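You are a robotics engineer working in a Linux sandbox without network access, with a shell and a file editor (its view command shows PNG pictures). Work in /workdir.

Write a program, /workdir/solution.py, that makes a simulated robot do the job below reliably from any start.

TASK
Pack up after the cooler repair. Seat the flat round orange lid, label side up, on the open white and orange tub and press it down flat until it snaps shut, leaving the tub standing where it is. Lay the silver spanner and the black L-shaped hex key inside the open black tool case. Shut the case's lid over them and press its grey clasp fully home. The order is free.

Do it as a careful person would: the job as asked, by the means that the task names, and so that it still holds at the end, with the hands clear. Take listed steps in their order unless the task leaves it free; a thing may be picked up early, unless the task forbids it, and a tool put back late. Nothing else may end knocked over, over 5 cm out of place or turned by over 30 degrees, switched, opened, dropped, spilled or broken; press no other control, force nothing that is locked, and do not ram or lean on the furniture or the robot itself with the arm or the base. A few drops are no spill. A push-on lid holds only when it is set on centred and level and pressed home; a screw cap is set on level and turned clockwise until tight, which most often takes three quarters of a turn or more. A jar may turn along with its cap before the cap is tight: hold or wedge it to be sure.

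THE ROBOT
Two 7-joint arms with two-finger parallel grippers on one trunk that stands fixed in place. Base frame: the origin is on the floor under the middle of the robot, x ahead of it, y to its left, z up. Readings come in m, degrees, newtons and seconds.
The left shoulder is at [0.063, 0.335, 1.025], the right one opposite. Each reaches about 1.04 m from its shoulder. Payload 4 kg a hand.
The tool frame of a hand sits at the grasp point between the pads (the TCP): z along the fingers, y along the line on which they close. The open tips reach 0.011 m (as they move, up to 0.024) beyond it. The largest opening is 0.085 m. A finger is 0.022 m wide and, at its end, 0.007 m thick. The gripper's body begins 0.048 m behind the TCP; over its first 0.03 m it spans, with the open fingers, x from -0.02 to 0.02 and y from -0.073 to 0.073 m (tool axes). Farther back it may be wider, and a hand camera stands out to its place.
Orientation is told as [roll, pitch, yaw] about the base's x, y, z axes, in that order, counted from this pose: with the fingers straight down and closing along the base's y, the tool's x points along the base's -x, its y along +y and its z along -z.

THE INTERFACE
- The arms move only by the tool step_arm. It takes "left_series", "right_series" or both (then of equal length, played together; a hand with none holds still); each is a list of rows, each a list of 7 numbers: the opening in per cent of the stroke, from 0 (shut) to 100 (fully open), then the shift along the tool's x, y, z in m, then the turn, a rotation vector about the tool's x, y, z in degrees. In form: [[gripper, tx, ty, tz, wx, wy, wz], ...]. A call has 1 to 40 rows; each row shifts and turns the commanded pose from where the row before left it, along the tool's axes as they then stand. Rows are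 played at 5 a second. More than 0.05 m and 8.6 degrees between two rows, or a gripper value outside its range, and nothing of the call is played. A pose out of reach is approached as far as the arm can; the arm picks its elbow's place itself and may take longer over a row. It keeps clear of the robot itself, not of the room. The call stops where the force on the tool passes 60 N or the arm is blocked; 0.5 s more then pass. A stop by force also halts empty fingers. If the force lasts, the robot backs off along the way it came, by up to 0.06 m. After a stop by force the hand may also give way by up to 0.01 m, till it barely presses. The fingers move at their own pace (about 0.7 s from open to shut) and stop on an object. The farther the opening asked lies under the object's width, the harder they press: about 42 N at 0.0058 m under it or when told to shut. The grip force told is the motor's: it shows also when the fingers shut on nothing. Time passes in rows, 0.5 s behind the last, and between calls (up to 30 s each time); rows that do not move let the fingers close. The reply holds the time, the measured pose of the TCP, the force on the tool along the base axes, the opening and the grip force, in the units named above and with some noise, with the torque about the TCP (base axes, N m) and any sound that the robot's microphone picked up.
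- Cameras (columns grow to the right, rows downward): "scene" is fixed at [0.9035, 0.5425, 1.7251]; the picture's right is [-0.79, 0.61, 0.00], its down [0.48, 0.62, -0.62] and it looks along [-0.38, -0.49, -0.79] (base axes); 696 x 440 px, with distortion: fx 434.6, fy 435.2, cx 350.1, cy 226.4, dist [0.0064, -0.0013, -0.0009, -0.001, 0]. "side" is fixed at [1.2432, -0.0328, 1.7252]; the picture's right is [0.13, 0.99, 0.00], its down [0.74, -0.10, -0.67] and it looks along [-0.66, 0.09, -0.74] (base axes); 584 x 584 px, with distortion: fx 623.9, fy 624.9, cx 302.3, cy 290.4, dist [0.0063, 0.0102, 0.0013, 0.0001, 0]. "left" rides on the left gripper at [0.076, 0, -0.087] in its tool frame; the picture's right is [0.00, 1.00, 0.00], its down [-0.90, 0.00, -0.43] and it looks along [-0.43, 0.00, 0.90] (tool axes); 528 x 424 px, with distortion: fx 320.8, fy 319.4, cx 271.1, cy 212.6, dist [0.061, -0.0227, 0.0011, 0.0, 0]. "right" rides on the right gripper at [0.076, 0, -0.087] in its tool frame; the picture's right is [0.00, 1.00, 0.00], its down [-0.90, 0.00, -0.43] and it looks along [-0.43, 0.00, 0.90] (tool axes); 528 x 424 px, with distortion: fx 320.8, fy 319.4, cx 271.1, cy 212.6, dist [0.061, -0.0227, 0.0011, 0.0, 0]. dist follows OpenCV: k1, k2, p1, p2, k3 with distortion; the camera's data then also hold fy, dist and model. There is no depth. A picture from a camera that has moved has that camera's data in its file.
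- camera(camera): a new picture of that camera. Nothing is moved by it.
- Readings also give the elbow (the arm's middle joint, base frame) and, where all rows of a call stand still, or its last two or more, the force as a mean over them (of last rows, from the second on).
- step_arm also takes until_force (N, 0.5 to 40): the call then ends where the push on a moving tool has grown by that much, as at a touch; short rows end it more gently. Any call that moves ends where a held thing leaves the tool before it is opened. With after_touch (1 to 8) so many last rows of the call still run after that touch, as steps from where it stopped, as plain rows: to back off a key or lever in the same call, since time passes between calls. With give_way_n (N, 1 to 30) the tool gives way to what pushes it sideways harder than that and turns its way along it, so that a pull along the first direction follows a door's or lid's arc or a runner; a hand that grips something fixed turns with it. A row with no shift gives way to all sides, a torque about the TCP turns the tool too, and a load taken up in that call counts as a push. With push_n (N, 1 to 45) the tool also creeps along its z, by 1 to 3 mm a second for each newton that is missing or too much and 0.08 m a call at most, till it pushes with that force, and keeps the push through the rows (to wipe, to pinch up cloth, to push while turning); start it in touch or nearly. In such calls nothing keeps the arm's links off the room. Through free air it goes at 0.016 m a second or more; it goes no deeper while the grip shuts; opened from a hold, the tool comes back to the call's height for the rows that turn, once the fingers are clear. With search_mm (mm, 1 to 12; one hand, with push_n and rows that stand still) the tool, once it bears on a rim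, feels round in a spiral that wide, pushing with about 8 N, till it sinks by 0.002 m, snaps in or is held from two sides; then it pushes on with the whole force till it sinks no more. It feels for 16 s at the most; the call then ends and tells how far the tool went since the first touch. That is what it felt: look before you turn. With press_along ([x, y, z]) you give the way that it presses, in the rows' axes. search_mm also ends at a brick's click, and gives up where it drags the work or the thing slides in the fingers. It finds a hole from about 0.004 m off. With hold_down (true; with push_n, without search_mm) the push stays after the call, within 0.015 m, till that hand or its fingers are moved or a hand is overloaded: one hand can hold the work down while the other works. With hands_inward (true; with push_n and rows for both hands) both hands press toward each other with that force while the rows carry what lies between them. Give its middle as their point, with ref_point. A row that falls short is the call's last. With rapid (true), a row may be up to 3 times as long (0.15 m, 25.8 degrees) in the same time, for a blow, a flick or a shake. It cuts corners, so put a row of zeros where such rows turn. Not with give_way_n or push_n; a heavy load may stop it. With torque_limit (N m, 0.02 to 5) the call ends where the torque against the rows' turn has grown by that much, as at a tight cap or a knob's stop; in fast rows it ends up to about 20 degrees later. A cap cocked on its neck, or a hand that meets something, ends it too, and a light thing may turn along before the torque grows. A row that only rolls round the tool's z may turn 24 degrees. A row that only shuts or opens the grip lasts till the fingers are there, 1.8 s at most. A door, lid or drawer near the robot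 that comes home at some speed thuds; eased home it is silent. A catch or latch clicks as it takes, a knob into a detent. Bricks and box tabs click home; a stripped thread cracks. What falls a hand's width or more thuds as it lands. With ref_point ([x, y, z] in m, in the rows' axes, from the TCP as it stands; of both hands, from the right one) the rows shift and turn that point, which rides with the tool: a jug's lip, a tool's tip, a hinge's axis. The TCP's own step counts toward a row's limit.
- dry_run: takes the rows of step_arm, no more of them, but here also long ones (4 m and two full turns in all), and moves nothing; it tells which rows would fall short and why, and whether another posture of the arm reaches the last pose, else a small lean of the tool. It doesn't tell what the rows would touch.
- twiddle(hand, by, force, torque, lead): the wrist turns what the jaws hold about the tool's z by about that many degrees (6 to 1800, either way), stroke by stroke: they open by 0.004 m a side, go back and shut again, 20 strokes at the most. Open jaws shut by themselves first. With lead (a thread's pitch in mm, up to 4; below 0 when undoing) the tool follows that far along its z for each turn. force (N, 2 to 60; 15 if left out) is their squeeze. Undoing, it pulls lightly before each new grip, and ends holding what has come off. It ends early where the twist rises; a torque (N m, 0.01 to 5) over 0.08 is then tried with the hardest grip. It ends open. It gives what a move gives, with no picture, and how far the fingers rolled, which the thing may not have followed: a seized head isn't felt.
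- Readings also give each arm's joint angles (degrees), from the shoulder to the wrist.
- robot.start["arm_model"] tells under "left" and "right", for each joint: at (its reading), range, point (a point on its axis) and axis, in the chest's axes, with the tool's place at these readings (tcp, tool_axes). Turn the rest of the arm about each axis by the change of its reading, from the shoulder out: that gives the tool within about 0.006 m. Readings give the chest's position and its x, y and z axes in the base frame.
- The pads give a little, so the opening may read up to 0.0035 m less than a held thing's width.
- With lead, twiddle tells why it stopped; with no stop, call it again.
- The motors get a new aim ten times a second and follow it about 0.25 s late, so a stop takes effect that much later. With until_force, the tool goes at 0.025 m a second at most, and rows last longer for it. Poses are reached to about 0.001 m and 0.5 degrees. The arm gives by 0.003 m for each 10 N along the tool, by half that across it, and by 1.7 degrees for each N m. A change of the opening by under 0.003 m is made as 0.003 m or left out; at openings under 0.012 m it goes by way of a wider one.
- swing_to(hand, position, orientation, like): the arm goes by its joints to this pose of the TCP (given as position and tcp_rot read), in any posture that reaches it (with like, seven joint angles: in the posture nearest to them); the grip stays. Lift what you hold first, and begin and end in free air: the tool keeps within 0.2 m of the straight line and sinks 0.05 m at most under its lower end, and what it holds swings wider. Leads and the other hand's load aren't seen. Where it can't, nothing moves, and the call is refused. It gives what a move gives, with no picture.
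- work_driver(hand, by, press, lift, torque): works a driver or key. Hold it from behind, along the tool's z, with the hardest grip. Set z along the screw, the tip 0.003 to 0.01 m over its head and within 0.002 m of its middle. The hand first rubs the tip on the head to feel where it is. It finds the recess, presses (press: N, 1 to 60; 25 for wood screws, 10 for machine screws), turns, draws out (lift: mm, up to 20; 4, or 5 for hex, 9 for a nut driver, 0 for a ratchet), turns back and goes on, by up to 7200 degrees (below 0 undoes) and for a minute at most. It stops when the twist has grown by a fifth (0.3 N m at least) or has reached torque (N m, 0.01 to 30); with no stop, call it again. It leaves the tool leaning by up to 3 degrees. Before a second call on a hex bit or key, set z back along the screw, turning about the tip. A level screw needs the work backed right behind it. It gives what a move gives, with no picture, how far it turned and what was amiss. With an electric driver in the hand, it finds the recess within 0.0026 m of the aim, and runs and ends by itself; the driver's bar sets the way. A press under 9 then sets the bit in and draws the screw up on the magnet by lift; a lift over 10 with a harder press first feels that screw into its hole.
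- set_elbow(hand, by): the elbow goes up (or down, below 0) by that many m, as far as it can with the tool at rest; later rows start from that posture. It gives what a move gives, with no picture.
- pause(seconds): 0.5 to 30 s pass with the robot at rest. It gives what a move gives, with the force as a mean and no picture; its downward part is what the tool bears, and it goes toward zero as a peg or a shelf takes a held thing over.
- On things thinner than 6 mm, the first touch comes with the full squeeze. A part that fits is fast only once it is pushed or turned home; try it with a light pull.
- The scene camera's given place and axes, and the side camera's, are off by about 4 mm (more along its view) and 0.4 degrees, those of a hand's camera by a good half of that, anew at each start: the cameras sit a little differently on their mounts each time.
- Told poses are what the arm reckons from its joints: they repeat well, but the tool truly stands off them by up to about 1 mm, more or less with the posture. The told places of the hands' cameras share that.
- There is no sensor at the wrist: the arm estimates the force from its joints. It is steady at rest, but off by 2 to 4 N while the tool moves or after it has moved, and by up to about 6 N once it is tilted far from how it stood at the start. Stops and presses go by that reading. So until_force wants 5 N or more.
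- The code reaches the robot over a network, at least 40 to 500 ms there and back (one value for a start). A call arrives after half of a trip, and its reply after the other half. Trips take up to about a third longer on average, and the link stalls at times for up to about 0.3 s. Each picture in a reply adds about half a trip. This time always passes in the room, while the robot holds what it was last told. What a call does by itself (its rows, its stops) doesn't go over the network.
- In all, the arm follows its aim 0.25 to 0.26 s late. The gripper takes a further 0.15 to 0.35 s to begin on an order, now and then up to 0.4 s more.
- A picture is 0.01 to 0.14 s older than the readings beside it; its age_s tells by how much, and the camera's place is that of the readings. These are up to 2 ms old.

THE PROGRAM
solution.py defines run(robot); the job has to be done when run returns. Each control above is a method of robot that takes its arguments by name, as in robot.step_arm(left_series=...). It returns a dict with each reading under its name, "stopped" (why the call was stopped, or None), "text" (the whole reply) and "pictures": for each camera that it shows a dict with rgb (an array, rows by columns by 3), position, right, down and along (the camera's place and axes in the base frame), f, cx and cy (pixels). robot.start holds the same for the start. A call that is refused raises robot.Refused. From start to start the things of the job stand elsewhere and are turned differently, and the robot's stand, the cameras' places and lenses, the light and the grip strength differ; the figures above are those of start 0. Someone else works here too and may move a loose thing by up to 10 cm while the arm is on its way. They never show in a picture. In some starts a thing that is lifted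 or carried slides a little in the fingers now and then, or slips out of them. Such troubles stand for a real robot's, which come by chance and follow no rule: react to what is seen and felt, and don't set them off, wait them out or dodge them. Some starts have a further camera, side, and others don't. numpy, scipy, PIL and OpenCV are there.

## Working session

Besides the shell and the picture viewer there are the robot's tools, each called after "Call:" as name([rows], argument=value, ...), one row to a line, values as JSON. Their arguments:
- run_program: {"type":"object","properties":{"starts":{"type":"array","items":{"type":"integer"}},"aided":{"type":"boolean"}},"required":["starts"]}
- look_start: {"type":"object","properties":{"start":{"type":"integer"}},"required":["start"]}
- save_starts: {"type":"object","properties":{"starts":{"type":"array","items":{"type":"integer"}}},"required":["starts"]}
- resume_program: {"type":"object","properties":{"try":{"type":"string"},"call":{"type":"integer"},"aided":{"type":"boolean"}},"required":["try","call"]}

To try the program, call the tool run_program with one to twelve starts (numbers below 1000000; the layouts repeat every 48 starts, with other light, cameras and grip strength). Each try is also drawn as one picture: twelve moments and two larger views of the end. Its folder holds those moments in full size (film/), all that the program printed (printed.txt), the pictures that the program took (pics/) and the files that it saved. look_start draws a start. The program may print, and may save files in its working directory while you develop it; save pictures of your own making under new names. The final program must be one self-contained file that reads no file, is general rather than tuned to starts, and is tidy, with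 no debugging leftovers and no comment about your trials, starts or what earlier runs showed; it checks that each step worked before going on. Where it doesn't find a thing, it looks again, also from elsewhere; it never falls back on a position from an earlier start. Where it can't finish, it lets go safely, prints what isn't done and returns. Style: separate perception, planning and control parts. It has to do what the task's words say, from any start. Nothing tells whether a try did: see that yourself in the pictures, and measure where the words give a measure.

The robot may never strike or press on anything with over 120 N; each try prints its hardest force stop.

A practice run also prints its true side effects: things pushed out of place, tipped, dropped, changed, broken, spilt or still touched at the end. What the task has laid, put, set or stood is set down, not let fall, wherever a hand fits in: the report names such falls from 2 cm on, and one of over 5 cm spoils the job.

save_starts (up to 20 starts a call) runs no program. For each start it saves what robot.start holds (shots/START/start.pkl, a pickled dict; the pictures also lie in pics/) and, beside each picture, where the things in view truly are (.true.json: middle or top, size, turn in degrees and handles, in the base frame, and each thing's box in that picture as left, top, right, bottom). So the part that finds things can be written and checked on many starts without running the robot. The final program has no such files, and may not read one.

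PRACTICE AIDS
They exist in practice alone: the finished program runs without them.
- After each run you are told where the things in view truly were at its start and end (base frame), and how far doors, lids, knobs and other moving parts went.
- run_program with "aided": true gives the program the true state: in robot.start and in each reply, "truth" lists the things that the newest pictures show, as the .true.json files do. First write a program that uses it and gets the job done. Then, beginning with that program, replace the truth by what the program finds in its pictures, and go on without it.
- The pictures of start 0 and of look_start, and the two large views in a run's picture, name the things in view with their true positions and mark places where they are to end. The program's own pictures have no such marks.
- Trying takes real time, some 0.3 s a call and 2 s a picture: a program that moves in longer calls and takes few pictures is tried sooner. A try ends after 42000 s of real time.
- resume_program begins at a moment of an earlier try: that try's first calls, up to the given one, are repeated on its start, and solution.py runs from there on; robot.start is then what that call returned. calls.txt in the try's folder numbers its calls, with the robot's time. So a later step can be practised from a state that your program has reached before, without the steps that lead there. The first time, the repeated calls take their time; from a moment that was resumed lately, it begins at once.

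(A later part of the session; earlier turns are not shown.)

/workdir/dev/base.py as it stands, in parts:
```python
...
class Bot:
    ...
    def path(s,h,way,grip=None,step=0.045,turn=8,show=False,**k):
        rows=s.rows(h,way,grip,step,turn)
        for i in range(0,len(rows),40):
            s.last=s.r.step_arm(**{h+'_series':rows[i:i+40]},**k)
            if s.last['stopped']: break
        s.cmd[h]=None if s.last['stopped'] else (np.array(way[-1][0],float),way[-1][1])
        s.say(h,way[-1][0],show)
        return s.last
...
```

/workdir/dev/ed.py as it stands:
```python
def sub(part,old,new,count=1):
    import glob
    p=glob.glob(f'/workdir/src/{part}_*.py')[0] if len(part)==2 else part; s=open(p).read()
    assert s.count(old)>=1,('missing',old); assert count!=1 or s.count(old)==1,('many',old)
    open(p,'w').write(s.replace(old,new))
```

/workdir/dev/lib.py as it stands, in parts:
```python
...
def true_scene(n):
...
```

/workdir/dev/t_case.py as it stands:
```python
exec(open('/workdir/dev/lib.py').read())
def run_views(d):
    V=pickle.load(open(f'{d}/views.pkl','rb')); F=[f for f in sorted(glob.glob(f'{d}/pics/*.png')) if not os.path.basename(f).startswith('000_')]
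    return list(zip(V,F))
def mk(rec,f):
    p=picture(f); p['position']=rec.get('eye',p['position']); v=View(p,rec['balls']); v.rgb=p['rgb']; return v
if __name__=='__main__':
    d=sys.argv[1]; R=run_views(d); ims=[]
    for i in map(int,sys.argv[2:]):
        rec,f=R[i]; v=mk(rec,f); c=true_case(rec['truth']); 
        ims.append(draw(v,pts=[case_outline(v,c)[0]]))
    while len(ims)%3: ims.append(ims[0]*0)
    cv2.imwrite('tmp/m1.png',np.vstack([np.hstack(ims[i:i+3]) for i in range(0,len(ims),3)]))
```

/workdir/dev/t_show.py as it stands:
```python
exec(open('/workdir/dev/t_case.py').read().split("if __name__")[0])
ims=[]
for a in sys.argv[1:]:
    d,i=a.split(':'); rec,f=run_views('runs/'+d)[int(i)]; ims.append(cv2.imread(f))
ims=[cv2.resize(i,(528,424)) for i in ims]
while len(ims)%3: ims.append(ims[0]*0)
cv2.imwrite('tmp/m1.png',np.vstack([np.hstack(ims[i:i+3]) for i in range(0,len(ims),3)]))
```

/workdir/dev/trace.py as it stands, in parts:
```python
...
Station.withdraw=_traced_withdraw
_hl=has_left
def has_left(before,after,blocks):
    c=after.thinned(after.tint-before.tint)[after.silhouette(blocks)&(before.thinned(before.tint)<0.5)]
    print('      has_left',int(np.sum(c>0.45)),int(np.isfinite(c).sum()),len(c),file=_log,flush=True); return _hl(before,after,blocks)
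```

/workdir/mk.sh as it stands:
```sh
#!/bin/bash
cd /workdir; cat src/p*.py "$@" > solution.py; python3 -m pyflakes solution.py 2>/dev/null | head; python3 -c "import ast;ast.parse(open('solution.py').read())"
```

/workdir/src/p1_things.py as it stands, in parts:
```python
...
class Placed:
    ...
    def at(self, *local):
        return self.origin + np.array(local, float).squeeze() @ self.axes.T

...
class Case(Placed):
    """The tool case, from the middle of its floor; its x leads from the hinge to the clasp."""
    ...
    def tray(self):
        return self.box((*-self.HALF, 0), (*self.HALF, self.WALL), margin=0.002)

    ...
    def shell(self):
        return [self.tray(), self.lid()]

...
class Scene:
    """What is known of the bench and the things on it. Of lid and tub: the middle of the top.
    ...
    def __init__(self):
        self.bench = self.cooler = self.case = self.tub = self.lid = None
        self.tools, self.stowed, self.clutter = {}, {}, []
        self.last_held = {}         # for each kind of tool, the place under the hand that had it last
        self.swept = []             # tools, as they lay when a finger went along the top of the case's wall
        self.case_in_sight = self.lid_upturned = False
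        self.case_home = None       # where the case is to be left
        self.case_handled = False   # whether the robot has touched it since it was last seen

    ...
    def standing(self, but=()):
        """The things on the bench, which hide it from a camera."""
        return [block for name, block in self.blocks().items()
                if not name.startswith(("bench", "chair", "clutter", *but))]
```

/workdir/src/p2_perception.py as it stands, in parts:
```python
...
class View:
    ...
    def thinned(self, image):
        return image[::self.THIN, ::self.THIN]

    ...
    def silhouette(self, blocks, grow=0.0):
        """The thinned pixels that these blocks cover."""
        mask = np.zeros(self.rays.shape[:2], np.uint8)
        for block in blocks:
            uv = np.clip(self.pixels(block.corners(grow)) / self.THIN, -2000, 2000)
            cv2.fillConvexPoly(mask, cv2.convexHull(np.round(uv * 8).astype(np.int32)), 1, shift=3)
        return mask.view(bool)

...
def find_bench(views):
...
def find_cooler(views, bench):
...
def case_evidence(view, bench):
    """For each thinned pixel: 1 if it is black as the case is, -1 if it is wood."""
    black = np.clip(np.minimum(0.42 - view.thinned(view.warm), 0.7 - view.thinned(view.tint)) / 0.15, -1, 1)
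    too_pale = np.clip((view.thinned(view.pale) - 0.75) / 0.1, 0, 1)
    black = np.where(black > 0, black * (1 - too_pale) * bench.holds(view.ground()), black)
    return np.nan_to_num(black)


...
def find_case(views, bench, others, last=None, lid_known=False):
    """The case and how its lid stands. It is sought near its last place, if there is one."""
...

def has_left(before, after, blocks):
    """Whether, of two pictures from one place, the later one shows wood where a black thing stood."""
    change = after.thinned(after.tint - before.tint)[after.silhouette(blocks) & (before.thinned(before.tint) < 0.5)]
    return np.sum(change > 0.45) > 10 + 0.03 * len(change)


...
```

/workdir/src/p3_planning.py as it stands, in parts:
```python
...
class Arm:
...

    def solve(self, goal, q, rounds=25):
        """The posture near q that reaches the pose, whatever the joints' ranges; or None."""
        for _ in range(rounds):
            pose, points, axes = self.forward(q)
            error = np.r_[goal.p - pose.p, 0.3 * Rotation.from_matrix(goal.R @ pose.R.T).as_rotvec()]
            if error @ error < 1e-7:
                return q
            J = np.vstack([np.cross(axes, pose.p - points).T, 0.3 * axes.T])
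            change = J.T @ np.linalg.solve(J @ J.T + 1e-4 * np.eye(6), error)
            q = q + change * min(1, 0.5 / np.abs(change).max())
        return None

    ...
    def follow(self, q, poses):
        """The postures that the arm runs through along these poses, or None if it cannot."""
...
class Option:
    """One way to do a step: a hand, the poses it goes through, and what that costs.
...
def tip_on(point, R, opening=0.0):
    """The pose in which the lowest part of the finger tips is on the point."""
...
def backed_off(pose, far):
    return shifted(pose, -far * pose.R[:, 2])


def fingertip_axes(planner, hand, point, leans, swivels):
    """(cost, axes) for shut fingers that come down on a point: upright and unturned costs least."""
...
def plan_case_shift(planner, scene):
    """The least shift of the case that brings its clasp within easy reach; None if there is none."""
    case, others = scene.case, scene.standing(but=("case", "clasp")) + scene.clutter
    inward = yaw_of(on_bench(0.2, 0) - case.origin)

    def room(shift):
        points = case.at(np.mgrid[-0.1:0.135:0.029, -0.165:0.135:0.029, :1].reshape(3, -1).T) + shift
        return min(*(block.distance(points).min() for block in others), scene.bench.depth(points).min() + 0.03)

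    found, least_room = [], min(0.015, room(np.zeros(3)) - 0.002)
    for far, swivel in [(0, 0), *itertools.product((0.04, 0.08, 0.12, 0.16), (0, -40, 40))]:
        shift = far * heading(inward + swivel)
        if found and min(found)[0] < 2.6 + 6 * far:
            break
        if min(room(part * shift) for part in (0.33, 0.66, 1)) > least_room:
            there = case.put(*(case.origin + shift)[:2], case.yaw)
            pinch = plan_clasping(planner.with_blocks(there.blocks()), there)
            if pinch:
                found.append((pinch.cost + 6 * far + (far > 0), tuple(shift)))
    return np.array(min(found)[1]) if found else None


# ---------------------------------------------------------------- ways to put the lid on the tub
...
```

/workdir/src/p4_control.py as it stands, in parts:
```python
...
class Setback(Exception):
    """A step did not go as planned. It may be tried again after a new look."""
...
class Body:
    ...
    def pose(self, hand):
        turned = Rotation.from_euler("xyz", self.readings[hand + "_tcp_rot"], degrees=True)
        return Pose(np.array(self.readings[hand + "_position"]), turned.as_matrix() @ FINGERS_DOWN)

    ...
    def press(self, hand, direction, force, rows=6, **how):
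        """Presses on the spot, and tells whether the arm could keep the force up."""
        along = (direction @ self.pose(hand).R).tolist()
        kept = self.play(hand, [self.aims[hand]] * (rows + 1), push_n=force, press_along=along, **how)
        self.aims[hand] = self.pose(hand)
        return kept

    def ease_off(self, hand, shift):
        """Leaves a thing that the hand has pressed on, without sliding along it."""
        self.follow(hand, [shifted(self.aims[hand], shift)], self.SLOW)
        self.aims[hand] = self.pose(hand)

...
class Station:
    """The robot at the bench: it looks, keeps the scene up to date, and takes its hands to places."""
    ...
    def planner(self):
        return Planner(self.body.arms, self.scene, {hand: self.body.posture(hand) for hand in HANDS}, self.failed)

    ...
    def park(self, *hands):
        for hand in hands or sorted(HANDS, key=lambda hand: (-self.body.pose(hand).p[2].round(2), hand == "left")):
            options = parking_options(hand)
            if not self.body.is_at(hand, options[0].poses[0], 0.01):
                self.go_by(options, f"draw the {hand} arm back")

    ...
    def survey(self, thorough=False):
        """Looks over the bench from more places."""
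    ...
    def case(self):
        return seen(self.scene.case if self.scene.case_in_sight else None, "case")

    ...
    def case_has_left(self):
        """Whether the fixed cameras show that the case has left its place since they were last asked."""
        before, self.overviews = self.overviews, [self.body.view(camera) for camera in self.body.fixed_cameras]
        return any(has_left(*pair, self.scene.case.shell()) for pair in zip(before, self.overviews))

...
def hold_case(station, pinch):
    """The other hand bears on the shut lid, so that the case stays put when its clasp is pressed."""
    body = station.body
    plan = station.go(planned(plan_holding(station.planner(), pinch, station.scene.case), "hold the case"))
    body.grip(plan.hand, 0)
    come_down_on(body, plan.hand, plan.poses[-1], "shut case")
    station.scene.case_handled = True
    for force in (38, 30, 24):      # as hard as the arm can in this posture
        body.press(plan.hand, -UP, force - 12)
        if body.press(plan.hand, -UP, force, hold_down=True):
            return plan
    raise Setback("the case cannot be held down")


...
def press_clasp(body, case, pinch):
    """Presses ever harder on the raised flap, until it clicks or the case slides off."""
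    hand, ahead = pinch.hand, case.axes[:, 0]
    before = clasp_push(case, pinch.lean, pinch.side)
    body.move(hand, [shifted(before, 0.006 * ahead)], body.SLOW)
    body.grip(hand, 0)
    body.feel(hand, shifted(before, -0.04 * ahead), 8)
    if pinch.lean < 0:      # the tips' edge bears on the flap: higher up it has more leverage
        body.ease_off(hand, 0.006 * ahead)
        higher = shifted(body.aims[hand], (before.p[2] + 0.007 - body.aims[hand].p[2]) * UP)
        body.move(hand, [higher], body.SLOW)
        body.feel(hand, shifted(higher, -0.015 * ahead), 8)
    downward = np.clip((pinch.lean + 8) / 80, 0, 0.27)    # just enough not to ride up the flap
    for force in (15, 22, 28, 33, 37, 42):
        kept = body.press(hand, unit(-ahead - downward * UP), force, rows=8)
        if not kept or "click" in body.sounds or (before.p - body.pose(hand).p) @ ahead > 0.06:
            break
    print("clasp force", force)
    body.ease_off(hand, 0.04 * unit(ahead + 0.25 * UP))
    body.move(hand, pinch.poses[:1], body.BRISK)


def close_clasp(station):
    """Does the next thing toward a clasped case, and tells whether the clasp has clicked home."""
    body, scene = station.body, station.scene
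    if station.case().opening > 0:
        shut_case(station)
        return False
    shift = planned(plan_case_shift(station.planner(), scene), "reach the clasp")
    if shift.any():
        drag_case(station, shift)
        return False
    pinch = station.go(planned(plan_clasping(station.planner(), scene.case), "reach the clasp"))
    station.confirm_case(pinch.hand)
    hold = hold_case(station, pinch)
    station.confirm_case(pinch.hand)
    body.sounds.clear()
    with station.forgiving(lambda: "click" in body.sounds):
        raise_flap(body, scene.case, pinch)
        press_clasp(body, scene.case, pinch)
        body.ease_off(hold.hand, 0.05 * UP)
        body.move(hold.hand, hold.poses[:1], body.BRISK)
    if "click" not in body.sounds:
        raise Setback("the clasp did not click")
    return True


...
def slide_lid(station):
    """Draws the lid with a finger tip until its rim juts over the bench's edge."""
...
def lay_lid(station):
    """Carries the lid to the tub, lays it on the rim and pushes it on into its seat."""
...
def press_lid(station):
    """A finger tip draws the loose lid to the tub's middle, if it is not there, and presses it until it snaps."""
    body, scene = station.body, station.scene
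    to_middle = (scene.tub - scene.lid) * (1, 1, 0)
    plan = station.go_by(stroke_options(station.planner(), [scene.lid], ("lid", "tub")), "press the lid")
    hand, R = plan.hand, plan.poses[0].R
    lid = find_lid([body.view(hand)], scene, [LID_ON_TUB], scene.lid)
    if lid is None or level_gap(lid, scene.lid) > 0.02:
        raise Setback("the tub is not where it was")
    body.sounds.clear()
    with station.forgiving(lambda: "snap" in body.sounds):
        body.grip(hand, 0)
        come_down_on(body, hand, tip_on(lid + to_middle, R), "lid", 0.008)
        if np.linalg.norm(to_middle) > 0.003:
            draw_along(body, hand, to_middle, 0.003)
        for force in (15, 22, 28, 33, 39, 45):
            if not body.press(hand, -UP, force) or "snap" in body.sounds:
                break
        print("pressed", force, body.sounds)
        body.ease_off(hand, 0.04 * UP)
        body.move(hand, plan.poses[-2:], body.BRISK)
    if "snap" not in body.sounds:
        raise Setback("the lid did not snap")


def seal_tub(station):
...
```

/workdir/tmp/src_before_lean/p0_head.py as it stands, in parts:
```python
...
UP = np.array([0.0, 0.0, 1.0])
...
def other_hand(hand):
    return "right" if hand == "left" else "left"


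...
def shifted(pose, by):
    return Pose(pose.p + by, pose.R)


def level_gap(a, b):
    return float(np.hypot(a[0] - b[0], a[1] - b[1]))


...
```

```bash
cd /workdir && cat > tmp/e22.py <<'EOF'
import sys; sys.path.insert(0,'dev')
from ed import sub
sub('p1','''        self.case_in_sight = self.lid_upturned = False
''','''        self.case_in_sight = self.clasp_is_stiff = self.lid_upturned = False
''')
sub('p3','''    def solve(self, goal, q, rounds=25):''','''    def give(self, point):
        """How far the arm gives for each newton at this point: the farther out, the softer it is."""
        return 0.0019 * level_gap(point, self.shoulder) ** 2

    def firmest_push(self, point):
        """The force that the arm can keep up there; where it gives by more, it counts as blocked."""
        return 0.039 / self.give(point)

    def solve(self, goal, q, rounds=25):''')
sub('p3','''    """The least shift of the case that brings its clasp within easy reach; None if there is none."""''',
'''    """The least shift of the case that brings its clasp within easy reach; None if there is none.

    A stiff clasp is brought nearer, where both arms push harder.
    """''')
sub('p3','''            if pinch:
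                found.append((pinch.cost + 6 * far + (far > 0), tuple(shift)))''','''            if pinch:
                firmness = min(planner.arms[pinch.hand].firmest_push(there.at(Case.CLASP)),
                               planner.arms[other_hand(pinch.hand)].firmest_push(there.origin))
                weakness = 0.4 * max(55 - firmness, 0) * scene.clasp_is_stiff
                found.append((pinch.cost + weakness + 6 * far + (far > 0), tuple(shift)))''')
sub('p4','''    for force in (38, 30, 24):      # as hard as the arm can in this posture
        body.press(plan.hand, -UP, force - 12)
        if body.press(plan.hand, -UP, force, hold_down=True):
            return plan''','''    firmest = min(body.arms[plan.hand].firmest_push(plan.poses[-1].p), 45 if station.scene.clasp_is_stiff else 38)
    for force in (firmest, 0.8 * firmest, 0.6 * firmest):
        body.press(plan.hand, -UP, 0.7 * force)
        if body.press(plan.hand, -UP, force, hold_down=True):
            return plan''')
sub('p4','for force in (15, 22, 28, 33, 37, 42):','for force in (15, 22, 28, 33, 37, 41, 45):')
sub('p4','''    if "click" not in body.sounds:
        raise Setback("the clasp did not click")''','''    if "click" not in body.sounds:
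        scene.clasp_is_stiff = True
        raise Setback("the clasp did not click")''')
sub('p4','''    def ease_off(self, hand, shift):''','''    def press_briefly(self, hand, direction, force):
        """From a touch, aims so deep that the arm's give makes this force, and comes back."""
        touch = self.pose(hand)
        deep = shifted(touch, force * self.arms[hand].give(touch.p) * direction)
        self.follow(hand, [deep, deep, touch], self.BRISK)

    def ease_off(self, hand, shift):''')
sub('p4','''        print("pressed", force, body.sounds)
''','''        if "snap" not in body.sounds:
            body.press_briefly(hand, -UP, 45)
        print("pressed", force, body.sounds)
''')
sub('p2','''def has_left(before, after, blocks):
    """Whether, of two pictures from one place, the later one shows wood where a black thing stood."""
    change = after.thinned(after.tint - before.tint)[after.silhouette(blocks) & (before.thinned(before.tint) < 0.5)]
''','''def has_left(before, after, case):
    """Whether, of two pictures from one place, the later one shows wood where the open case stood."""
    lid = after.silhouette([case.lid()]) & after.silhouette([case.lid(Case.STAYS_OPEN[1])])     # it may fall back
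    black = (after.silhouette([case.tray()]) | lid) & (before.thinned(before.tint) < 0.5)
    change = after.thinned(after.tint - before.tint)[black]
''')
sub('p4','has_left(*pair, self.scene.case.shell())','has_left(*pair, self.scene.case)')
s=open('dev/trace.py').read(); s=s[:s.index('_hl=has_left')]+'''_hl=has_left
def has_left(before,after,case):
    r=_hl(before,after,case)
    if r: print('      has_left',file=_log,flush=True)
    return r
'''
open('dev/trace.py','w').write(s)
EOF
python3 tmp/e22.py; cat > dev/x_far.py <<'EOF'


def run(robot):
    global stroke_options
    robot.start.setdefault('pictures',{})
    station=Station(robot); body=station.body; scene=station.scene; station.survey()
    slide_lid(station); lay_lid(station)
    def stroke_options(planner, points, touches):
        for cost,R in fingertip_axes(planner,'right',points[0],(31,38,45,52,60),(0,)):
            p=tip_on(points[0],R); yield Option(cost,'right',[backed_off(p,0.12),p,shifted(p,0.03*UP),backed_off(p,0.1)],touches=touches)
    print('r',level_gap(scene.lid,body.arms['right'].shoulder),body.arms['right'].firmest_push(scene.lid))
    press_lid(station); station.park()
EOF
./mk.sh dev/trace.py dev/x_far.py; cat > tmp/d2.py <<'EOF'
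exec(open('/workdir/dev/t_case.py').read().split("if __name__")[0])
for n in (1,10,19):
    st,sc=true_scene(n); print(n,sc.tub,round(level_gap(sc.tub,(0.063,-0.335)),2),sc.case.origin,sc.case.yaw)
EOF
python3 tmp/d2.py
```

```text
1 [0.67  0.438 0.969] 0.98 [0.83394179 0.06865592 0.88      ] -110.91680380334272
10 [0.623 0.368 0.969] 0.9 [0.72882571 0.02506908 0.88      ] -3.3664606634298018
19 [0.723 0.349 0.969] 0.95 [0.55513225 0.0470942  0.88      ] 141.34019174590992
```

Call:
run_program(starts=[10], aided=true)

```text
start 10: the program ran to its end; ended at 140 s after 75 calls; force stops 0; side effects: none; picture: runs/039_start10/film.png
truly, at the start (base frame, m): hand cleaner tub middle [0.623, 0.368, 0.925], turned -5.0 degrees; spanner middle [0.609, -0.485, 0.883], turned 45.0 degrees; tool case top [0.729, 0.025, 0.884], turned -4.0 degrees; hex key middle [0.609, -0.349, 0.882], turned -110.0 degrees; tool case lid middle [0.623, 0.031, 1.01], turned to 92.1 degrees (shut 0.0, open 105.0); tool case clasp middle [0.846, 0.018, 0.889], turned to 75.0 degrees (shut 0.0, open 75.0); lid middle [0.52, 0.22, 0.885], turned -90.0 degrees
truly, at the end (base frame, m): hand cleaner tub middle [0.624, 0.369, 0.925], turned -5.0 degrees; spanner middle [0.609, -0.485, 0.883], turned 45.0 degrees; tool case top [0.729, 0.025, 0.884], turned -4.0 degrees; hex key middle [0.609, -0.349, 0.882], turned -110.0 degrees; tool case lid middle [0.623, 0.031, 1.01], turned to 92.1 degrees (shut 0.0, open 105.0); tool case clasp middle [0.846, 0.018, 0.889], turned to 75.0 degrees (shut 0.0, open 75.0); lid middle [0.624, 0.369, 0.968], turned -92.0 degrees
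truly, parts that move: tool case lid turns from 0 (shut) to 105 (open) degrees: 92.1 at the start, 92.1 to 92.1 on the way, 92.1 at the end; tool case clasp turns from 0 (shut) to 75 (open) degrees: 75 at the start, 75 to 75 on the way, 75 at the end
lid off [-0.0006 -0.0014  0.005 ]
r 0.8968113393811126 25.52165445268744
pressed 28 ['snap']
```

```bash
cd /workdir && grep "press_lid" runs/039_start10/trace.txt | cut -c1-250; ./mk.sh dev/trace.py
```

```text
48 VIEW 9 right press_lid 
49 118 grip<press_lid r [0.5635, 0.2925, 1.0845] F [-1.0, -1.6, -2.0] w 0.0   
50 120 move<come_down_on<press_lid r [0.6159, 0.3627, 1.0151] F [-1.0, -1.8, -1.7] w 0.0   
51 122 feel<come_down_on<press_lid r [0.6166, 0.3627, 0.9987] F [-0.8, -2.9, 0.0] w 0.0 stopped in row 9 (right hand): the force on the tool changed by as muc  
52 124 press<press_lid r [0.6163, 0.3629, 0.9979] F [-4.7, -6.3, 12.9] w 0.0   
53 126 press<press_lid r [0.6164, 0.3629, 0.9975] F [-6.6, -9.4, 20.4] w 0.0    | lid [[0.624 0.369 0.969] -92.0 0]
54 128 press<press_lid r [0.6165, 0.3631, 0.997] F [-1.9, -2.2, 1.7] w 0.0 stopped in row 6 (right hand): the arm was blocked; the commanded pose ['heard: snap']  | eaner tub [[0.624 0.369 0.925] -5.0 0] | lid [[0.624 0.369 0.968] -92.0 0]
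55 130 ease_off<press_lid r [0.617, 0.3633, 1.0364] F [-0.7, -2.8, -1.8] w 0.0   
56 132 move<press_lid r [0.5731, 0.3032, 1.0688] F [-2.6, -1.5, -2.1] w 0.0   
```

Call:
run_program(starts=[6,14,15,16,17,18,20,21], aided=true)

```text
start 6: the program ran to its end; ended at 505 s after 309 calls; force stops 0; side effects: none; picture: runs/040_start6/film.png
truly, at the start (base frame, m): hand cleaner tub middle [0.581, 0.433, 0.925], turned 84.0 degrees; spanner middle [0.708, -0.427, 0.883], turned 175.0 degrees; tool case top [0.75, -0.001, 0.884], turned 91.0 degrees; hex key middle [0.554, -0.395, 0.882], turned -161.0 degrees; tool case lid middle [0.751, -0.108, 1.01], turned to 92.1 degrees (shut 0.0, open 105.0); tool case clasp middle [0.748, 0.117, 0.889], turned to 75.0 degrees (shut 0.0, open 75.0); lid middle [0.52, 0.22, 0.885], turned -90.0 degrees
truly, at the end (base frame, m): hand cleaner tub middle [0.582, 0.434, 0.925], turned 85.0 degrees; spanner middle [0.738, 0.018, 0.887], turned -154.0 degrees; tool case top [0.752, 0.005, 0.884], turned 91.0 degrees; hex key middle [0.718, 0.046, 0.886], turned -175.0 degrees; tool case lid middle [0.752, 0.005, 0.91], turned to -0.0 degrees (shut 0.0, open 105.0); tool case clasp middle [0.75, 0.115, 0.905], turned to 0.0 degrees (shut 0.0, open 75.0); lid middle [0.582, 0.434, 0.968], turned -78.0 degrees
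truly, parts that move: tool case lid turns from 0 (shut) to 105 (open) degrees: 92.1 at the start, -0 to 95.3 on the way, -0 at the end; tool case clasp turns from 0 (shut) to 75 (open) degrees: 75 at the start, -0 to 75 on the way, 0 at the end; cooler latch turns from 0 (shut) to 90 (open) degrees: -0 at the start, -0 to -0 on the way, -0 at the end; cooler lid turns from 0 (shut) to 100 (open) degrees: -0 at the start, -0 to -0 on the way, -0 at the end; plain end carrying handle turns from 0 (shut) to 168 (open) degrees: -0 at the start, -0 to -0 on the way, -0 at the end
in case: spanner False [ 0.001 -0.002  0.   ]
setback: the hex key is not in the fingers
in case: hex key False [-0.002 -0.002  0.   ]
clasp force 33
setback: the clasp did not click
clasp force 28
lid off [-0.0007 -0.0009  0.005 ]
pressed 22 ['snap']
done

start 14: the program ran to its end; ended at 381 s after 232 calls; force stops 0; side effects: none; picture: runs/040_start14/film.png
truly, at the start (base frame, m): hand cleaner tub middle [0.713, 0.205, 0.925], turned -18.0 degrees; spanner middle [0.655, -0.478, 0.883], turned 143.0 degrees; tool case top [0.618, -0.071, 0.884], turned -66.0 degrees; hex key middle [0.441, -0.318, 0.882], turned 36.0 degrees; tool case lid middle [0.575, 0.026, 1.01], turned to 92.1 degrees (shut 0.0, open 105.0); tool case clasp middle [0.665, -0.179, 0.889], turned to 75.0 degrees (shut 0.0, open 75.0); lid middle [0.47, 0.22, 0.885], turned -90.0 degrees
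truly, at the end (base frame, m): hand cleaner tub middle [0.713, 0.205, 0.925], turned -18.0 degrees; spanner middle [0.592, -0.085, 0.887], turned 159.0 degrees; tool case top [0.62, -0.071, 0.884], turned -66.0 degrees; hex key middle [0.647, -0.039, 0.886], turned -23.0 degrees; tool case lid middle [0.62, -0.071, 0.91], turned to -0.0 degrees (shut 0.0, open 105.0); tool case clasp middle [0.665, -0.171, 0.905], turned to 0.0 degrees (shut 0.0, open 75.0)
truly, parts that move: tool case lid turns from 0 (shut) to 105 (open) degrees: 92.1 at the start, -0 to 105 on the way, -0 at the end; tool case clasp turns from 0 (shut) to 75 (open) degrees: 75 at the start, -0 to 75 on the way, 0 at the end; cooler latch turns from 0 (shut) to 90 (open) degrees: -0 at the start, -0 to -0 on the way, -0 at the end; cooler lid turns from 0 (shut) to 100 (open) degrees: -0 at the start, -0 to -0 on the way, -0 at the end; plain end carrying handle turns from 0 (shut) to 168 (open) degrees: -0 at the start, -0 to -0 on the way, -0 at the end
in case: spanner False [-0.001 -0.002  0.   ]
in case: hex key False [0.003 0.002 0.   ]
clasp force 22
lid off [-0.0002 -0.0002  0.005 ]
pressed 28 ['snap']
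done

start 15: the program ran to its end; ended at 1351 s after 1093 calls; force stops 0; side effects: none; picture: runs/040_start15/film.png
truly, at the start (base frame, m): hand cleaner tub middle [0.614, 0.464, 0.925], turned 150.0 degrees; spanner middle [0.748, -0.229, 0.883], turned 10.0 degrees; tool case top [0.793, 0.106, 0.884], turned -36.0 degrees; hex key middle [0.516, -0.485, 0.882], turned -38.0 degrees; tool case lid middle [0.707, 0.168, 1.01], turned to 92.1 degrees (shut 0.0, open 105.0); tool case clasp middle [0.888, 0.037, 0.889], turned to 75.0 degrees (shut 0.0, open 75.0)
truly, at the end (base frame, m): hand cleaner tub middle [0.614, 0.464, 0.925], turned 150.0 degrees; spanner middle [0.811, 0.092, 0.887], turned 24.0 degrees; tool case top [0.793, 0.106, 0.884], turned -36.0 degrees; hex key middle [0.786, 0.145, 0.886], turned 37.0 degrees; tool case lid middle [0.688, 0.182, 1.006], turned to 105.0 degrees (shut 0.0, open 105.0); tool case clasp middle [0.888, 0.037, 0.889], turned to 75.0 degrees (shut 0.0, open 75.0); lid middle [0.614, 0.464, 0.968], turned -78.0 degrees
truly, parts that move: tool case lid turns from 0 (shut) to 105 (open) degrees: 92.1 at the start, 92.1 to 105 on the way, 105 at the end; tool case clasp turns from 0 (shut) to 75 (open) degrees: 75 at the start, 75 to 75 on the way, 75 at the end; cooler latch turns from 0 (shut) to 90 (open) degrees: -0 at the start, -0 to -0 on the way, -0 at the end; plain end carrying handle turns from 0 (shut) to 168 (open) degrees: -0 at the start, -0 to -0 on the way, -0 at the end; cooler lid turns from 0 (shut) to 100 (open) degrees: -0 at the start, -0 to -0 on the way, -0 at the end
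in case: spanner False [0.021 0.005 0.   ]
in case: hex key False [-0.003  0.001  0.   ]
setback: the case is not seen
setback: the case is not seen
setback: the case is not seen
setback: the case is not seen
setback: the case is not seen
setback: the case is not seen
setback: the case is not seen
setback: the case is not seen
setback: the case is not seen
setback: the case is not seen
setback: the case is not seen
setback: the case is not seen
setback: the case is not seen
setback: the case is not seen
setback: the case is not seen
setback: the case is not seen
setback: the case is not seen
setback: the case is not seen
lid off [-0.0007 -0.0006  0.005 ]
pressed 28 ['snap']
setback: the case is not seen
setback: the case is not seen
setback: the case is not seen
setback: the case is not seen
setback: the case is not seen
setback: the case is not seen
setback: the case is not seen
setback: the case is not seen
setback: the case is not seen
setback: the case is not seen
setback: the case is not seen
setback: the case is not seen
setback: the case is not seen
setback: the case is not seen
setback: the case is not seen
setback: the case is not seen
setback: the case is not seen
setback: the case is not seen
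not done: the case is not shut and clasped; the case is not back in its place

start 16: the program ran to its end; ended at 422 s after 228 calls; force stops 0; side effects: none; picture: runs/040_start16/film.png
truly, at the start (base frame, m): hand cleaner tub middle [0.624, 0.395, 0.925], turned -70.0 degrees; spanner middle [0.657, -0.427, 0.883], turned 65.0 degrees; tool case top [0.783, 0.048, 0.884], turned -91.0 degrees; hex key middle [0.694, -0.242, 0.882], turned 10.0 degrees; tool case lid middle [0.785, 0.154, 1.01], turned to 92.1 degrees (shut 0.0, open 105.0); tool case clasp middle [0.78, -0.07, 0.889], turned to 75.0 degrees (shut 0.0, open 75.0)
truly, at the end (base frame, m): hand cleaner tub middle [0.625, 0.395, 0.925], turned -70.0 degrees; spanner middle [0.773, 0.028, 0.887], turned 19.0 degrees; tool case top [0.781, 0.041, 0.884], turned -91.0 degrees; tool case lid middle [0.781, 0.041, 0.91], turned to -0.0 degrees (shut 0.0, open 105.0); tool case clasp middle [0.779, -0.069, 0.905], turned to 0.0 degrees (shut 0.0, open 75.0); lid middle [0.625, 0.395, 0.968], turned -79.0 degrees
truly, parts that move: tool case lid turns from 0 (shut) to 105 (open) degrees: 92.1 at the start, -0 to 105 on the way, -0 at the end; tool case clasp turns from 0 (shut) to 75 (open) degrees: 75 at the start, -0 to 75 on the way, 0 at the end; cooler latch turns from 0 (shut) to 90 (open) degrees: -0 at the start, -0 to -0 on the way, -0 at the end; cooler lid turns from 0 (shut) to 100 (open) degrees: -0 at the start, -0 to -0 on the way, -0 at the end; plain end carrying handle turns from 0 (shut) to 168 (open) degrees: -0 at the start, -0 to -0 on the way, -0 at the end
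in case: spanner False [ 0.007 -0.     0.   ]
in case: hex key False [0.002 0.004 0.   ]
clasp force 22
lid off [0.    0.    0.005]
pressed 33 ['snap']
done

start 17: the program ran to its end; ended at 314 s after 188 calls; force stops 0; side effects: none; picture: runs/040_start17/film.png
truly, at the start (base frame, m): hand cleaner tub middle [0.5, 0.482, 0.925], turned 17.0 degrees; spanner middle [0.717, -0.372, 0.883], turned -147.0 degrees; tool case top [0.539, 0.077, 0.884], turned 14.0 degrees; hex key middle [0.467, -0.416, 0.882], turned 73.0 degrees; tool case lid middle [0.436, 0.052, 1.01], turned to 92.1 degrees (shut 0.0, open 105.0); tool case clasp middle [0.653, 0.105, 0.889], turned to 75.0 degrees (shut 0.0, open 75.0); tool case middle [0.546, 0.06, 0.893], turned 14.0 degrees; lid middle [0.52, 0.32, 0.885], turned -90.0 degrees
truly, at the end (base frame, m): hand cleaner tub middle [0.5, 0.482, 0.925], turned 17.0 degrees; spanner middle [0.544, 0.064, 0.887], turned -115.0 degrees; tool case top [0.54, 0.078, 0.884], turned 14.0 degrees; hex key middle [0.566, 0.034, 0.886], turned 45.0 degrees; tool case lid middle [0.54, 0.078, 0.91], turned to -0.0 degrees (shut 0.0, open 105.0); tool case clasp middle [0.646, 0.104, 0.905], turned to 0.0 degrees (shut 0.0, open 75.0); lid middle [0.5, 0.482, 0.968], turned -82.0 degrees
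truly, parts that move: tool case lid turns from 0 (shut) to 105 (open) degrees: 92.1 at the start, -0 to 105 on the way, -0 at the end; tool case clasp turns from 0 (shut) to 75 (open) degrees: 75 at the start, 0 to 75 on the way, 0 at the end; cooler latch turns from 0 (shut) to 90 (open) degrees: -0 at the start, -0 to -0 on the way, -0 at the end; cooler lid turns from 0 (shut) to 100 (open) degrees: -0 at the start, -0 to -0 on the way, -0 at the end; plain end carrying handle turns from 0 (shut) to 168 (open) degrees: -0 at the start, -0 to -0 on the way, -0 at the end
in case: spanner False [-0.002 -0.002  0.   ]
in case: hex key False [ 0.001 -0.001  0.   ]
clasp force 15
lid off [-0.0007 -0.0016  0.005 ]
pressed 22 ['snap']
done

start 18: the program ran to its end; ended at 516 s after 373 calls; force stops 0; side effects: none; picture: runs/040_start18/film.png
truly, at the start (base frame, m): hand cleaner tub middle [0.617, 0.458, 0.925], turned 171.0 degrees; spanner middle [0.746, -0.582, 0.883], turned -144.0 degrees; tool case top [0.665, -0.162, 0.884], turned -169.0 degrees; hex key middle [0.54, -0.596, 0.882], turned 123.0 degrees; tool case lid middle [0.769, -0.141, 1.01], turned to 92.1 degrees (shut 0.0, open 105.0); tool case clasp middle [0.55, -0.185, 0.889], turned to 75.0 degrees (shut 0.0, open 75.0); lid middle [0.52, 0.22, 0.885], turned -90.0 degrees
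truly, at the end (base frame, m): hand cleaner tub middle [0.617, 0.458, 0.925], turned 171.0 degrees; spanner middle [0.66, -0.191, 0.887], turned -99.0 degrees; tool case top [0.671, -0.167, 0.884], turned -169.0 degrees; hex key middle [0.619, -0.166, 0.886], turned 86.0 degrees; tool case lid middle [0.67, -0.167, 0.91], turned to -0.0 degrees (shut 0.0, open 105.0); tool case clasp middle [0.563, -0.189, 0.905], turned to 0.0 degrees (shut 0.0, open 75.0); lid middle [0.617, 0.458, 0.968], turned -78.0 degrees
truly, parts that move: tool case lid turns from 0 (shut) to 105 (open) degrees: 92.1 at the start, -0 to 96.8 on the way, -0 at the end; tool case clasp turns from 0 (shut) to 75 (open) degrees: 75 at the start, -0 to 75 on the way, 0 at the end; cooler latch turns from 0 (shut) to 90 (open) degrees: -0 at the start, -0 to -0 on the way, -0 at the end; cooler lid turns from 0 (shut) to 100 (open) degrees: -0 at the start, -0 to -0 on the way, -0 at the end; plain end carrying handle turns from 0 (shut) to 168 (open) degrees: -0 at the start, -0 to -0 on the way, -0 at the end
in case: spanner False [ 0.003 -0.008  0.   ]
setback: the right hand was stopped: stopped in row 14 (right hand): the held thing left the tool; the commanded pose is now the measured one
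setback: the hex key is not seen
setback: the hex key is not seen
setback: the hex key is not seen
setback: the hex key is not seen
setback: the case is not seen from close by
setback: the case is not seen from close by
clasp force 15
lid off [ 0.0002 -0.0027  0.005 ]
pressed 28 ['snap']
done

start 20: the program ran to its end; ended at 336 s after 196 calls; force stops 0; side effects: none; picture: runs/040_start20/film.png
truly, at the start (base frame, m): hand cleaner tub middle [0.553, 0.412, 0.925], turned -2.0 degrees; spanner middle [0.65, -0.335, 0.883], turned -107.0 degrees; tool case top [0.562, -0.04, 0.884], turned -20.0 degrees; hex key middle [0.568, -0.586, 0.882], turned 150.0 degrees; tool case lid middle [0.44, 0.003, 1.006], turned to 105.0 degrees (shut 0.0, open 105.0); tool case clasp middle [0.673, -0.08, 0.889], turned to 75.0 degrees (shut 0.0, open 75.0); lid middle [0.52, 0.22, 0.885], turned -90.0 degrees; tool case middle [0.559, -0.058, 0.893], turned -20.0 degrees
truly, at the end (base frame, m): hand cleaner tub middle [0.553, 0.412, 0.925], turned -2.0 degrees; spanner middle [0.606, -0.059, 0.887], turned -106.0 degrees; tool case top [0.563, -0.041, 0.884], turned -20.0 degrees; hex key middle [0.543, -0.008, 0.886], turned 75.0 degrees; tool case lid middle [0.563, -0.042, 0.91], turned to -0.0 degrees (shut 0.0, open 105.0); tool case clasp middle [0.666, -0.079, 0.905], turned to 0.0 degrees (shut 0.0, open 75.0); lid middle [0.553, 0.412, 0.968], turned -79.0 degrees
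truly, parts that move: tool case lid turns from 0 (shut) to 105 (open) degrees: 105 at the start, -0 to 105 on the way, -0 at the end; tool case clasp turns from 0 (shut) to 75 (open) degrees: 75 at the start, 0 to 75 on the way, 0 at the end; cooler latch turns from 0 (shut) to 90 (open) degrees: -0 at the start, -0 to -0 on the way, -0 at the end; plain end carrying handle turns from 0 (shut) to 168 (open) degrees: -0 at the start, -0 to -0 on the way, -0 at the end; cooler lid turns from 0 (shut) to 100 (open) degrees: -0 at the start, -0 to -0 on the way, -0 at the end
in case: spanner False [-0.002 -0.001  0.   ]
in case: hex key False [-0.004  0.     0.   ]
clasp force 15
lid off [ 0.     -0.0024  0.005 ]
pressed 33 ['snap']
done

start 21: the program ran to its end; ended at 435 s after 219 calls; force stops 0; side effects: none; picture: runs/040_start21/film.png
truly, at the start (base frame, m): hand cleaner tub middle [0.654, 0.454, 0.925], turned 34.0 degrees; spanner middle [0.777, -0.394, 0.883], turned -97.0 degrees; tool case top [0.612, -0.136, 0.884], turned -178.0 degrees; hex key middle [0.548, -0.546, 0.882], turned -158.0 degrees; tool case lid middle [0.718, -0.132, 1.01], turned to 92.1 degrees (shut 0.0, open 105.0); tool case clasp middle [0.494, -0.141, 0.889], turned to 75.0 degrees (shut 0.0, open 75.0); lid middle [0.57, 0.22, 0.885], turned -90.0 degrees
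truly, at the end (base frame, m): hand cleaner tub middle [0.654, 0.454, 0.925], turned 34.0 degrees; spanner middle [0.607, -0.146, 0.887], turned -111.0 degrees; tool case top [0.616, -0.133, 0.884], turned -176.0 degrees; hex key middle [0.668, -0.156, 0.886], turned -109.0 degrees; tool case lid middle [0.615, -0.134, 0.91], turned to -0.0 degrees (shut 0.0, open 105.0); tool case clasp middle [0.506, -0.141, 0.905], turned to 0.0 degrees (shut 0.0, open 75.0); lid middle [0.654, 0.454, 0.968], turned -79.0 degrees
truly, parts that move: tool case lid turns from 0 (shut) to 105 (open) degrees: 92.1 at the start, -0 to 105 on the way, -0 at the end; tool case clasp turns from 0 (shut) to 75 (open) degrees: 75 at the start, -0 to 75 on the way, 0 at the end; cooler latch turns from 0 (shut) to 90 (open) degrees: -0 at the start, -0 to -0 on the way, -0 at the end; cooler lid turns from 0 (shut) to 100 (open) degrees: -0 at the start, -0 to -0 on the way, -0 at the end; plain end carrying handle turns from 0 (shut) to 168 (open) degrees: -0 at the start, -0 to -0 on the way, -0 at the end
in case: spanner False [0.004 0.002 0.   ]
in case: hex key False [ 0.002 -0.003  0.   ]
setback: the case is not where it was
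clasp force 22
lid off [-0.0011 -0.0015  0.005 ]
pressed 28 ['snap']
done
```

```bash
cd /workdir && grep "VIEW\|find_case\|SETBACK" runs/040_start15/trace.txt | cut -c1-110 | sed -n 1,62p
```

```text
3 VIEW 0 left survey<carry_out 
4 VIEW 1 right survey<carry_out 
6 VIEW 2 left survey<carry_out 
      find_case [0.7927 0.1052] -37.1 93.25 1.6s
8 VIEW 3 scene case_has_left<stow_tool<<lambd 
9 VIEW 4 side case_has_left<stow_tool<<lambd 
11 VIEW 5 right pick_tool<transfer_tool<stow_t 
18 VIEW 6 scene case_has_left<track_case<carry 
19 VIEW 7 side case_has_left<track_case<carry 
21 VIEW 8 scene case_has_left<track_case<carry 
22 VIEW 9 side case_has_left<track_case<carry  | spanner [[0.812 0.092 0.932] 24.0 1]
28 VIEW 10 scene case_has_left<check_stowed<sto 
29 VIEW 11 side case_has_left<check_stowed<sto 
30 VIEW 12 right check_stowed<stow_tool<<lambda 
32 VIEW 13 left glance<carry_out 
33 VIEW 14 right glance<carry_out 
      find_case [0.7952 0.1032] -36.6 95.5 0.9s
34 VIEW 15 scene case_has_left<stow_tool<<lambd 
35 VIEW 16 side case_has_left<stow_tool<<lambd 
37 VIEW 17 right pick_tool<transfer_tool<stow_t 
44 VIEW 18 scene case_has_left<track_case<carry 
45 VIEW 19 side case_has_left<track_case<carry 
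47 VIEW 20 scene case_has_left<track_case<carry 
48 VIEW 21 side case_has_left<track_case<carry  | hex key [[0.788 0.144 0.93] 37.0 0]
55 VIEW 22 scene case_has_left<check_stowed<sto 
56 VIEW 23 side case_has_left<check_stowed<sto 
57 VIEW 24 right check_stowed<stow_tool<<lambda 
60 VIEW 25 left glance<carry_out 
61 VIEW 26 right glance<carry_out 
      find_case None 0.7s
      find_case None 1.0s
      SETBACK 0 the case is not seen
62 VIEW 27 left survey<carry_out 
63 VIEW 28 right survey<carry_out 
65 VIEW 29 left survey<carry_out 
67 VIEW 30 left survey<carry_out 
69 VIEW 31 left survey<carry_out 
72 VIEW 32 right survey<carry_out 
74 VIEW 33 right survey<carry_out 
76 VIEW 34 scene survey<carry_out 
77 VIEW 35 side survey<carry_out 
      find_case None 3.1s
      find_case None 4.2s
      SETBACK 1 the case is not seen
78 VIEW 36 left survey<carry_out 
79 VIEW 37 right survey<carry_out 
82 VIEW 38 left survey<carry_out 
84 VIEW 39 left survey<carry_out 
87 VIEW 40 left survey<carry_out 
90 VIEW 41 right survey<carry_out 
92 VIEW 42 right survey<carry_out 
94 VIEW 43 scene survey<carry_out 
95 VIEW 44 side survey<carry_out 
      find_case None 3.1s
      find_case None 4.0s
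      SETBACK 2 the case is not seen
96 VIEW 45 left survey<carry_out 
97 VIEW 46 right survey<carry_out 
99 VIEW 47 left survey<carry_out 
101 VIEW 48 left survey<carry_out 
103 VIEW 49 left survey<carry_out 
106 VIEW 50 right survey<carry_out 
```

```bash
cd /workdir && python3 dev/t_show.py 040_start15:{25,26,29,30,34,35}; cat > tmp/d1.py <<'EOF'
exec(open('/workdir/dev/t_case.py').read().split("if __name__")[0])
R=run_views('runs/040_start15'); V=[mk(*r) for r in R[:3]]; sc=Scene(); sc.bench=find_bench(V); sc.cooler=find_cooler(V,sc.bench); others=sc.standing()
_f=fit_case_outline
def fit_case_outline(v,c):
    r=_f(v,c); print('rough',c.origin.round(3),c.yaw,c.opening,'->',r[0].origin.round(3),r[0].yaw,r[1]); return r
_s=fit_silhouette
def fit_silhouette(views,ev,shape,starts,steps):
    r=_s(views,ev,shape,starts,steps); b=[w[v.silhouette(shape(r))] for v,w in zip(views,ev)]; print('fit',r.round(3).tolist(),[(int(x.sum()),int(np.abs(x).sum())) for x in b]); return r
ims=[]
for idx in ((0,1,2),(13,14),(25,26),range(27,36)):
    V=[mk(*R[i]) for i in idx]; print(idx,find_case(V,sc.bench,others,Case(0.795,0.103,-36.6,95)))
for i in (25,26,29,30,34,35):
    v=mk(*R[i]); e=case_evidence(v,sc.bench); im=np.dstack([np.clip(e,0,1),v.silhouette(Case(0.793,0.106,-36,105).shell())*0.4,np.clip(-e,0,1)]); ims.append(cv2.resize((im*255).astype(np.uint8),(528,424),interpolation=0))
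cv2.imwrite('tmp/m1.png',np.vstack([cv2.imread('tmp/m1.png'),np.hstack(ims[:3]),np.hstack(ims[3:])])[::2,::2].repeat(1,0))
EOF
python3 tmp/d1.py
```

```text
fit [0.8, 0.106, -35.6, 94.75] [(994, 1334), (1068, 1178), (1300, 1545)]
fit [0.795, 0.108, -37.6, 0.0] [(806, 1150), (1060, 1149), (1128, 1364)]
rough [0.8   0.106 0.88 ] -35.6 94.75 -> [0.794 0.104 0.88 ] -37.1 81.34249939775198
(0, 1, 2) <__main__.Case object at 0x7f9f293a1240>
fit [0.8, 0.11, -35.6, 94.75] [(1012, 1376), (1062, 1144)]
fit [0.8, 0.11, -38.6, 0.0] [(848, 1168), (1042, 1133)]
rough [0.8  0.11 0.88] -35.6 94.75 -> [0.794 0.104 0.88 ] -36.649999999999984 57.68440865345575
(13, 14) None
fit [0.798, 0.11, -36.6, 109.0] [(649, 1263), (1077, 1139)]
fit [0.795, 0.11, -38.6, 0.0] [(677, 1160), (1041, 1136)]
rough [0.798 0.11  0.88 ] -36.6 105.0 -> [0.794 0.105 0.88 ] -36.599999999999994 66.01043365478516
(25, 26) None
fit [0.793, 0.098, -34.6, 109.0] [(663, 1297), (1023, 1215), (1324, 1565), (-1600, 1783), (-536, 652), (-2206, 2528), (-1, 1), (730, 1019), (468, 996)]
fit [0.793, 0.103, -39.6, 0.0] [(697, 1183), (1011, 1178), (1189, 1446), (-1540, 1559), (-561, 669), (-1454, 1651), (0, 0), (590, 784), (536, 955)]
rough [0.793 0.103 0.88 ] -39.6 0 -> [0.792 0.103 0.88 ] -36.00000000000001 159.5284246202987
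range(27, 36) None
```

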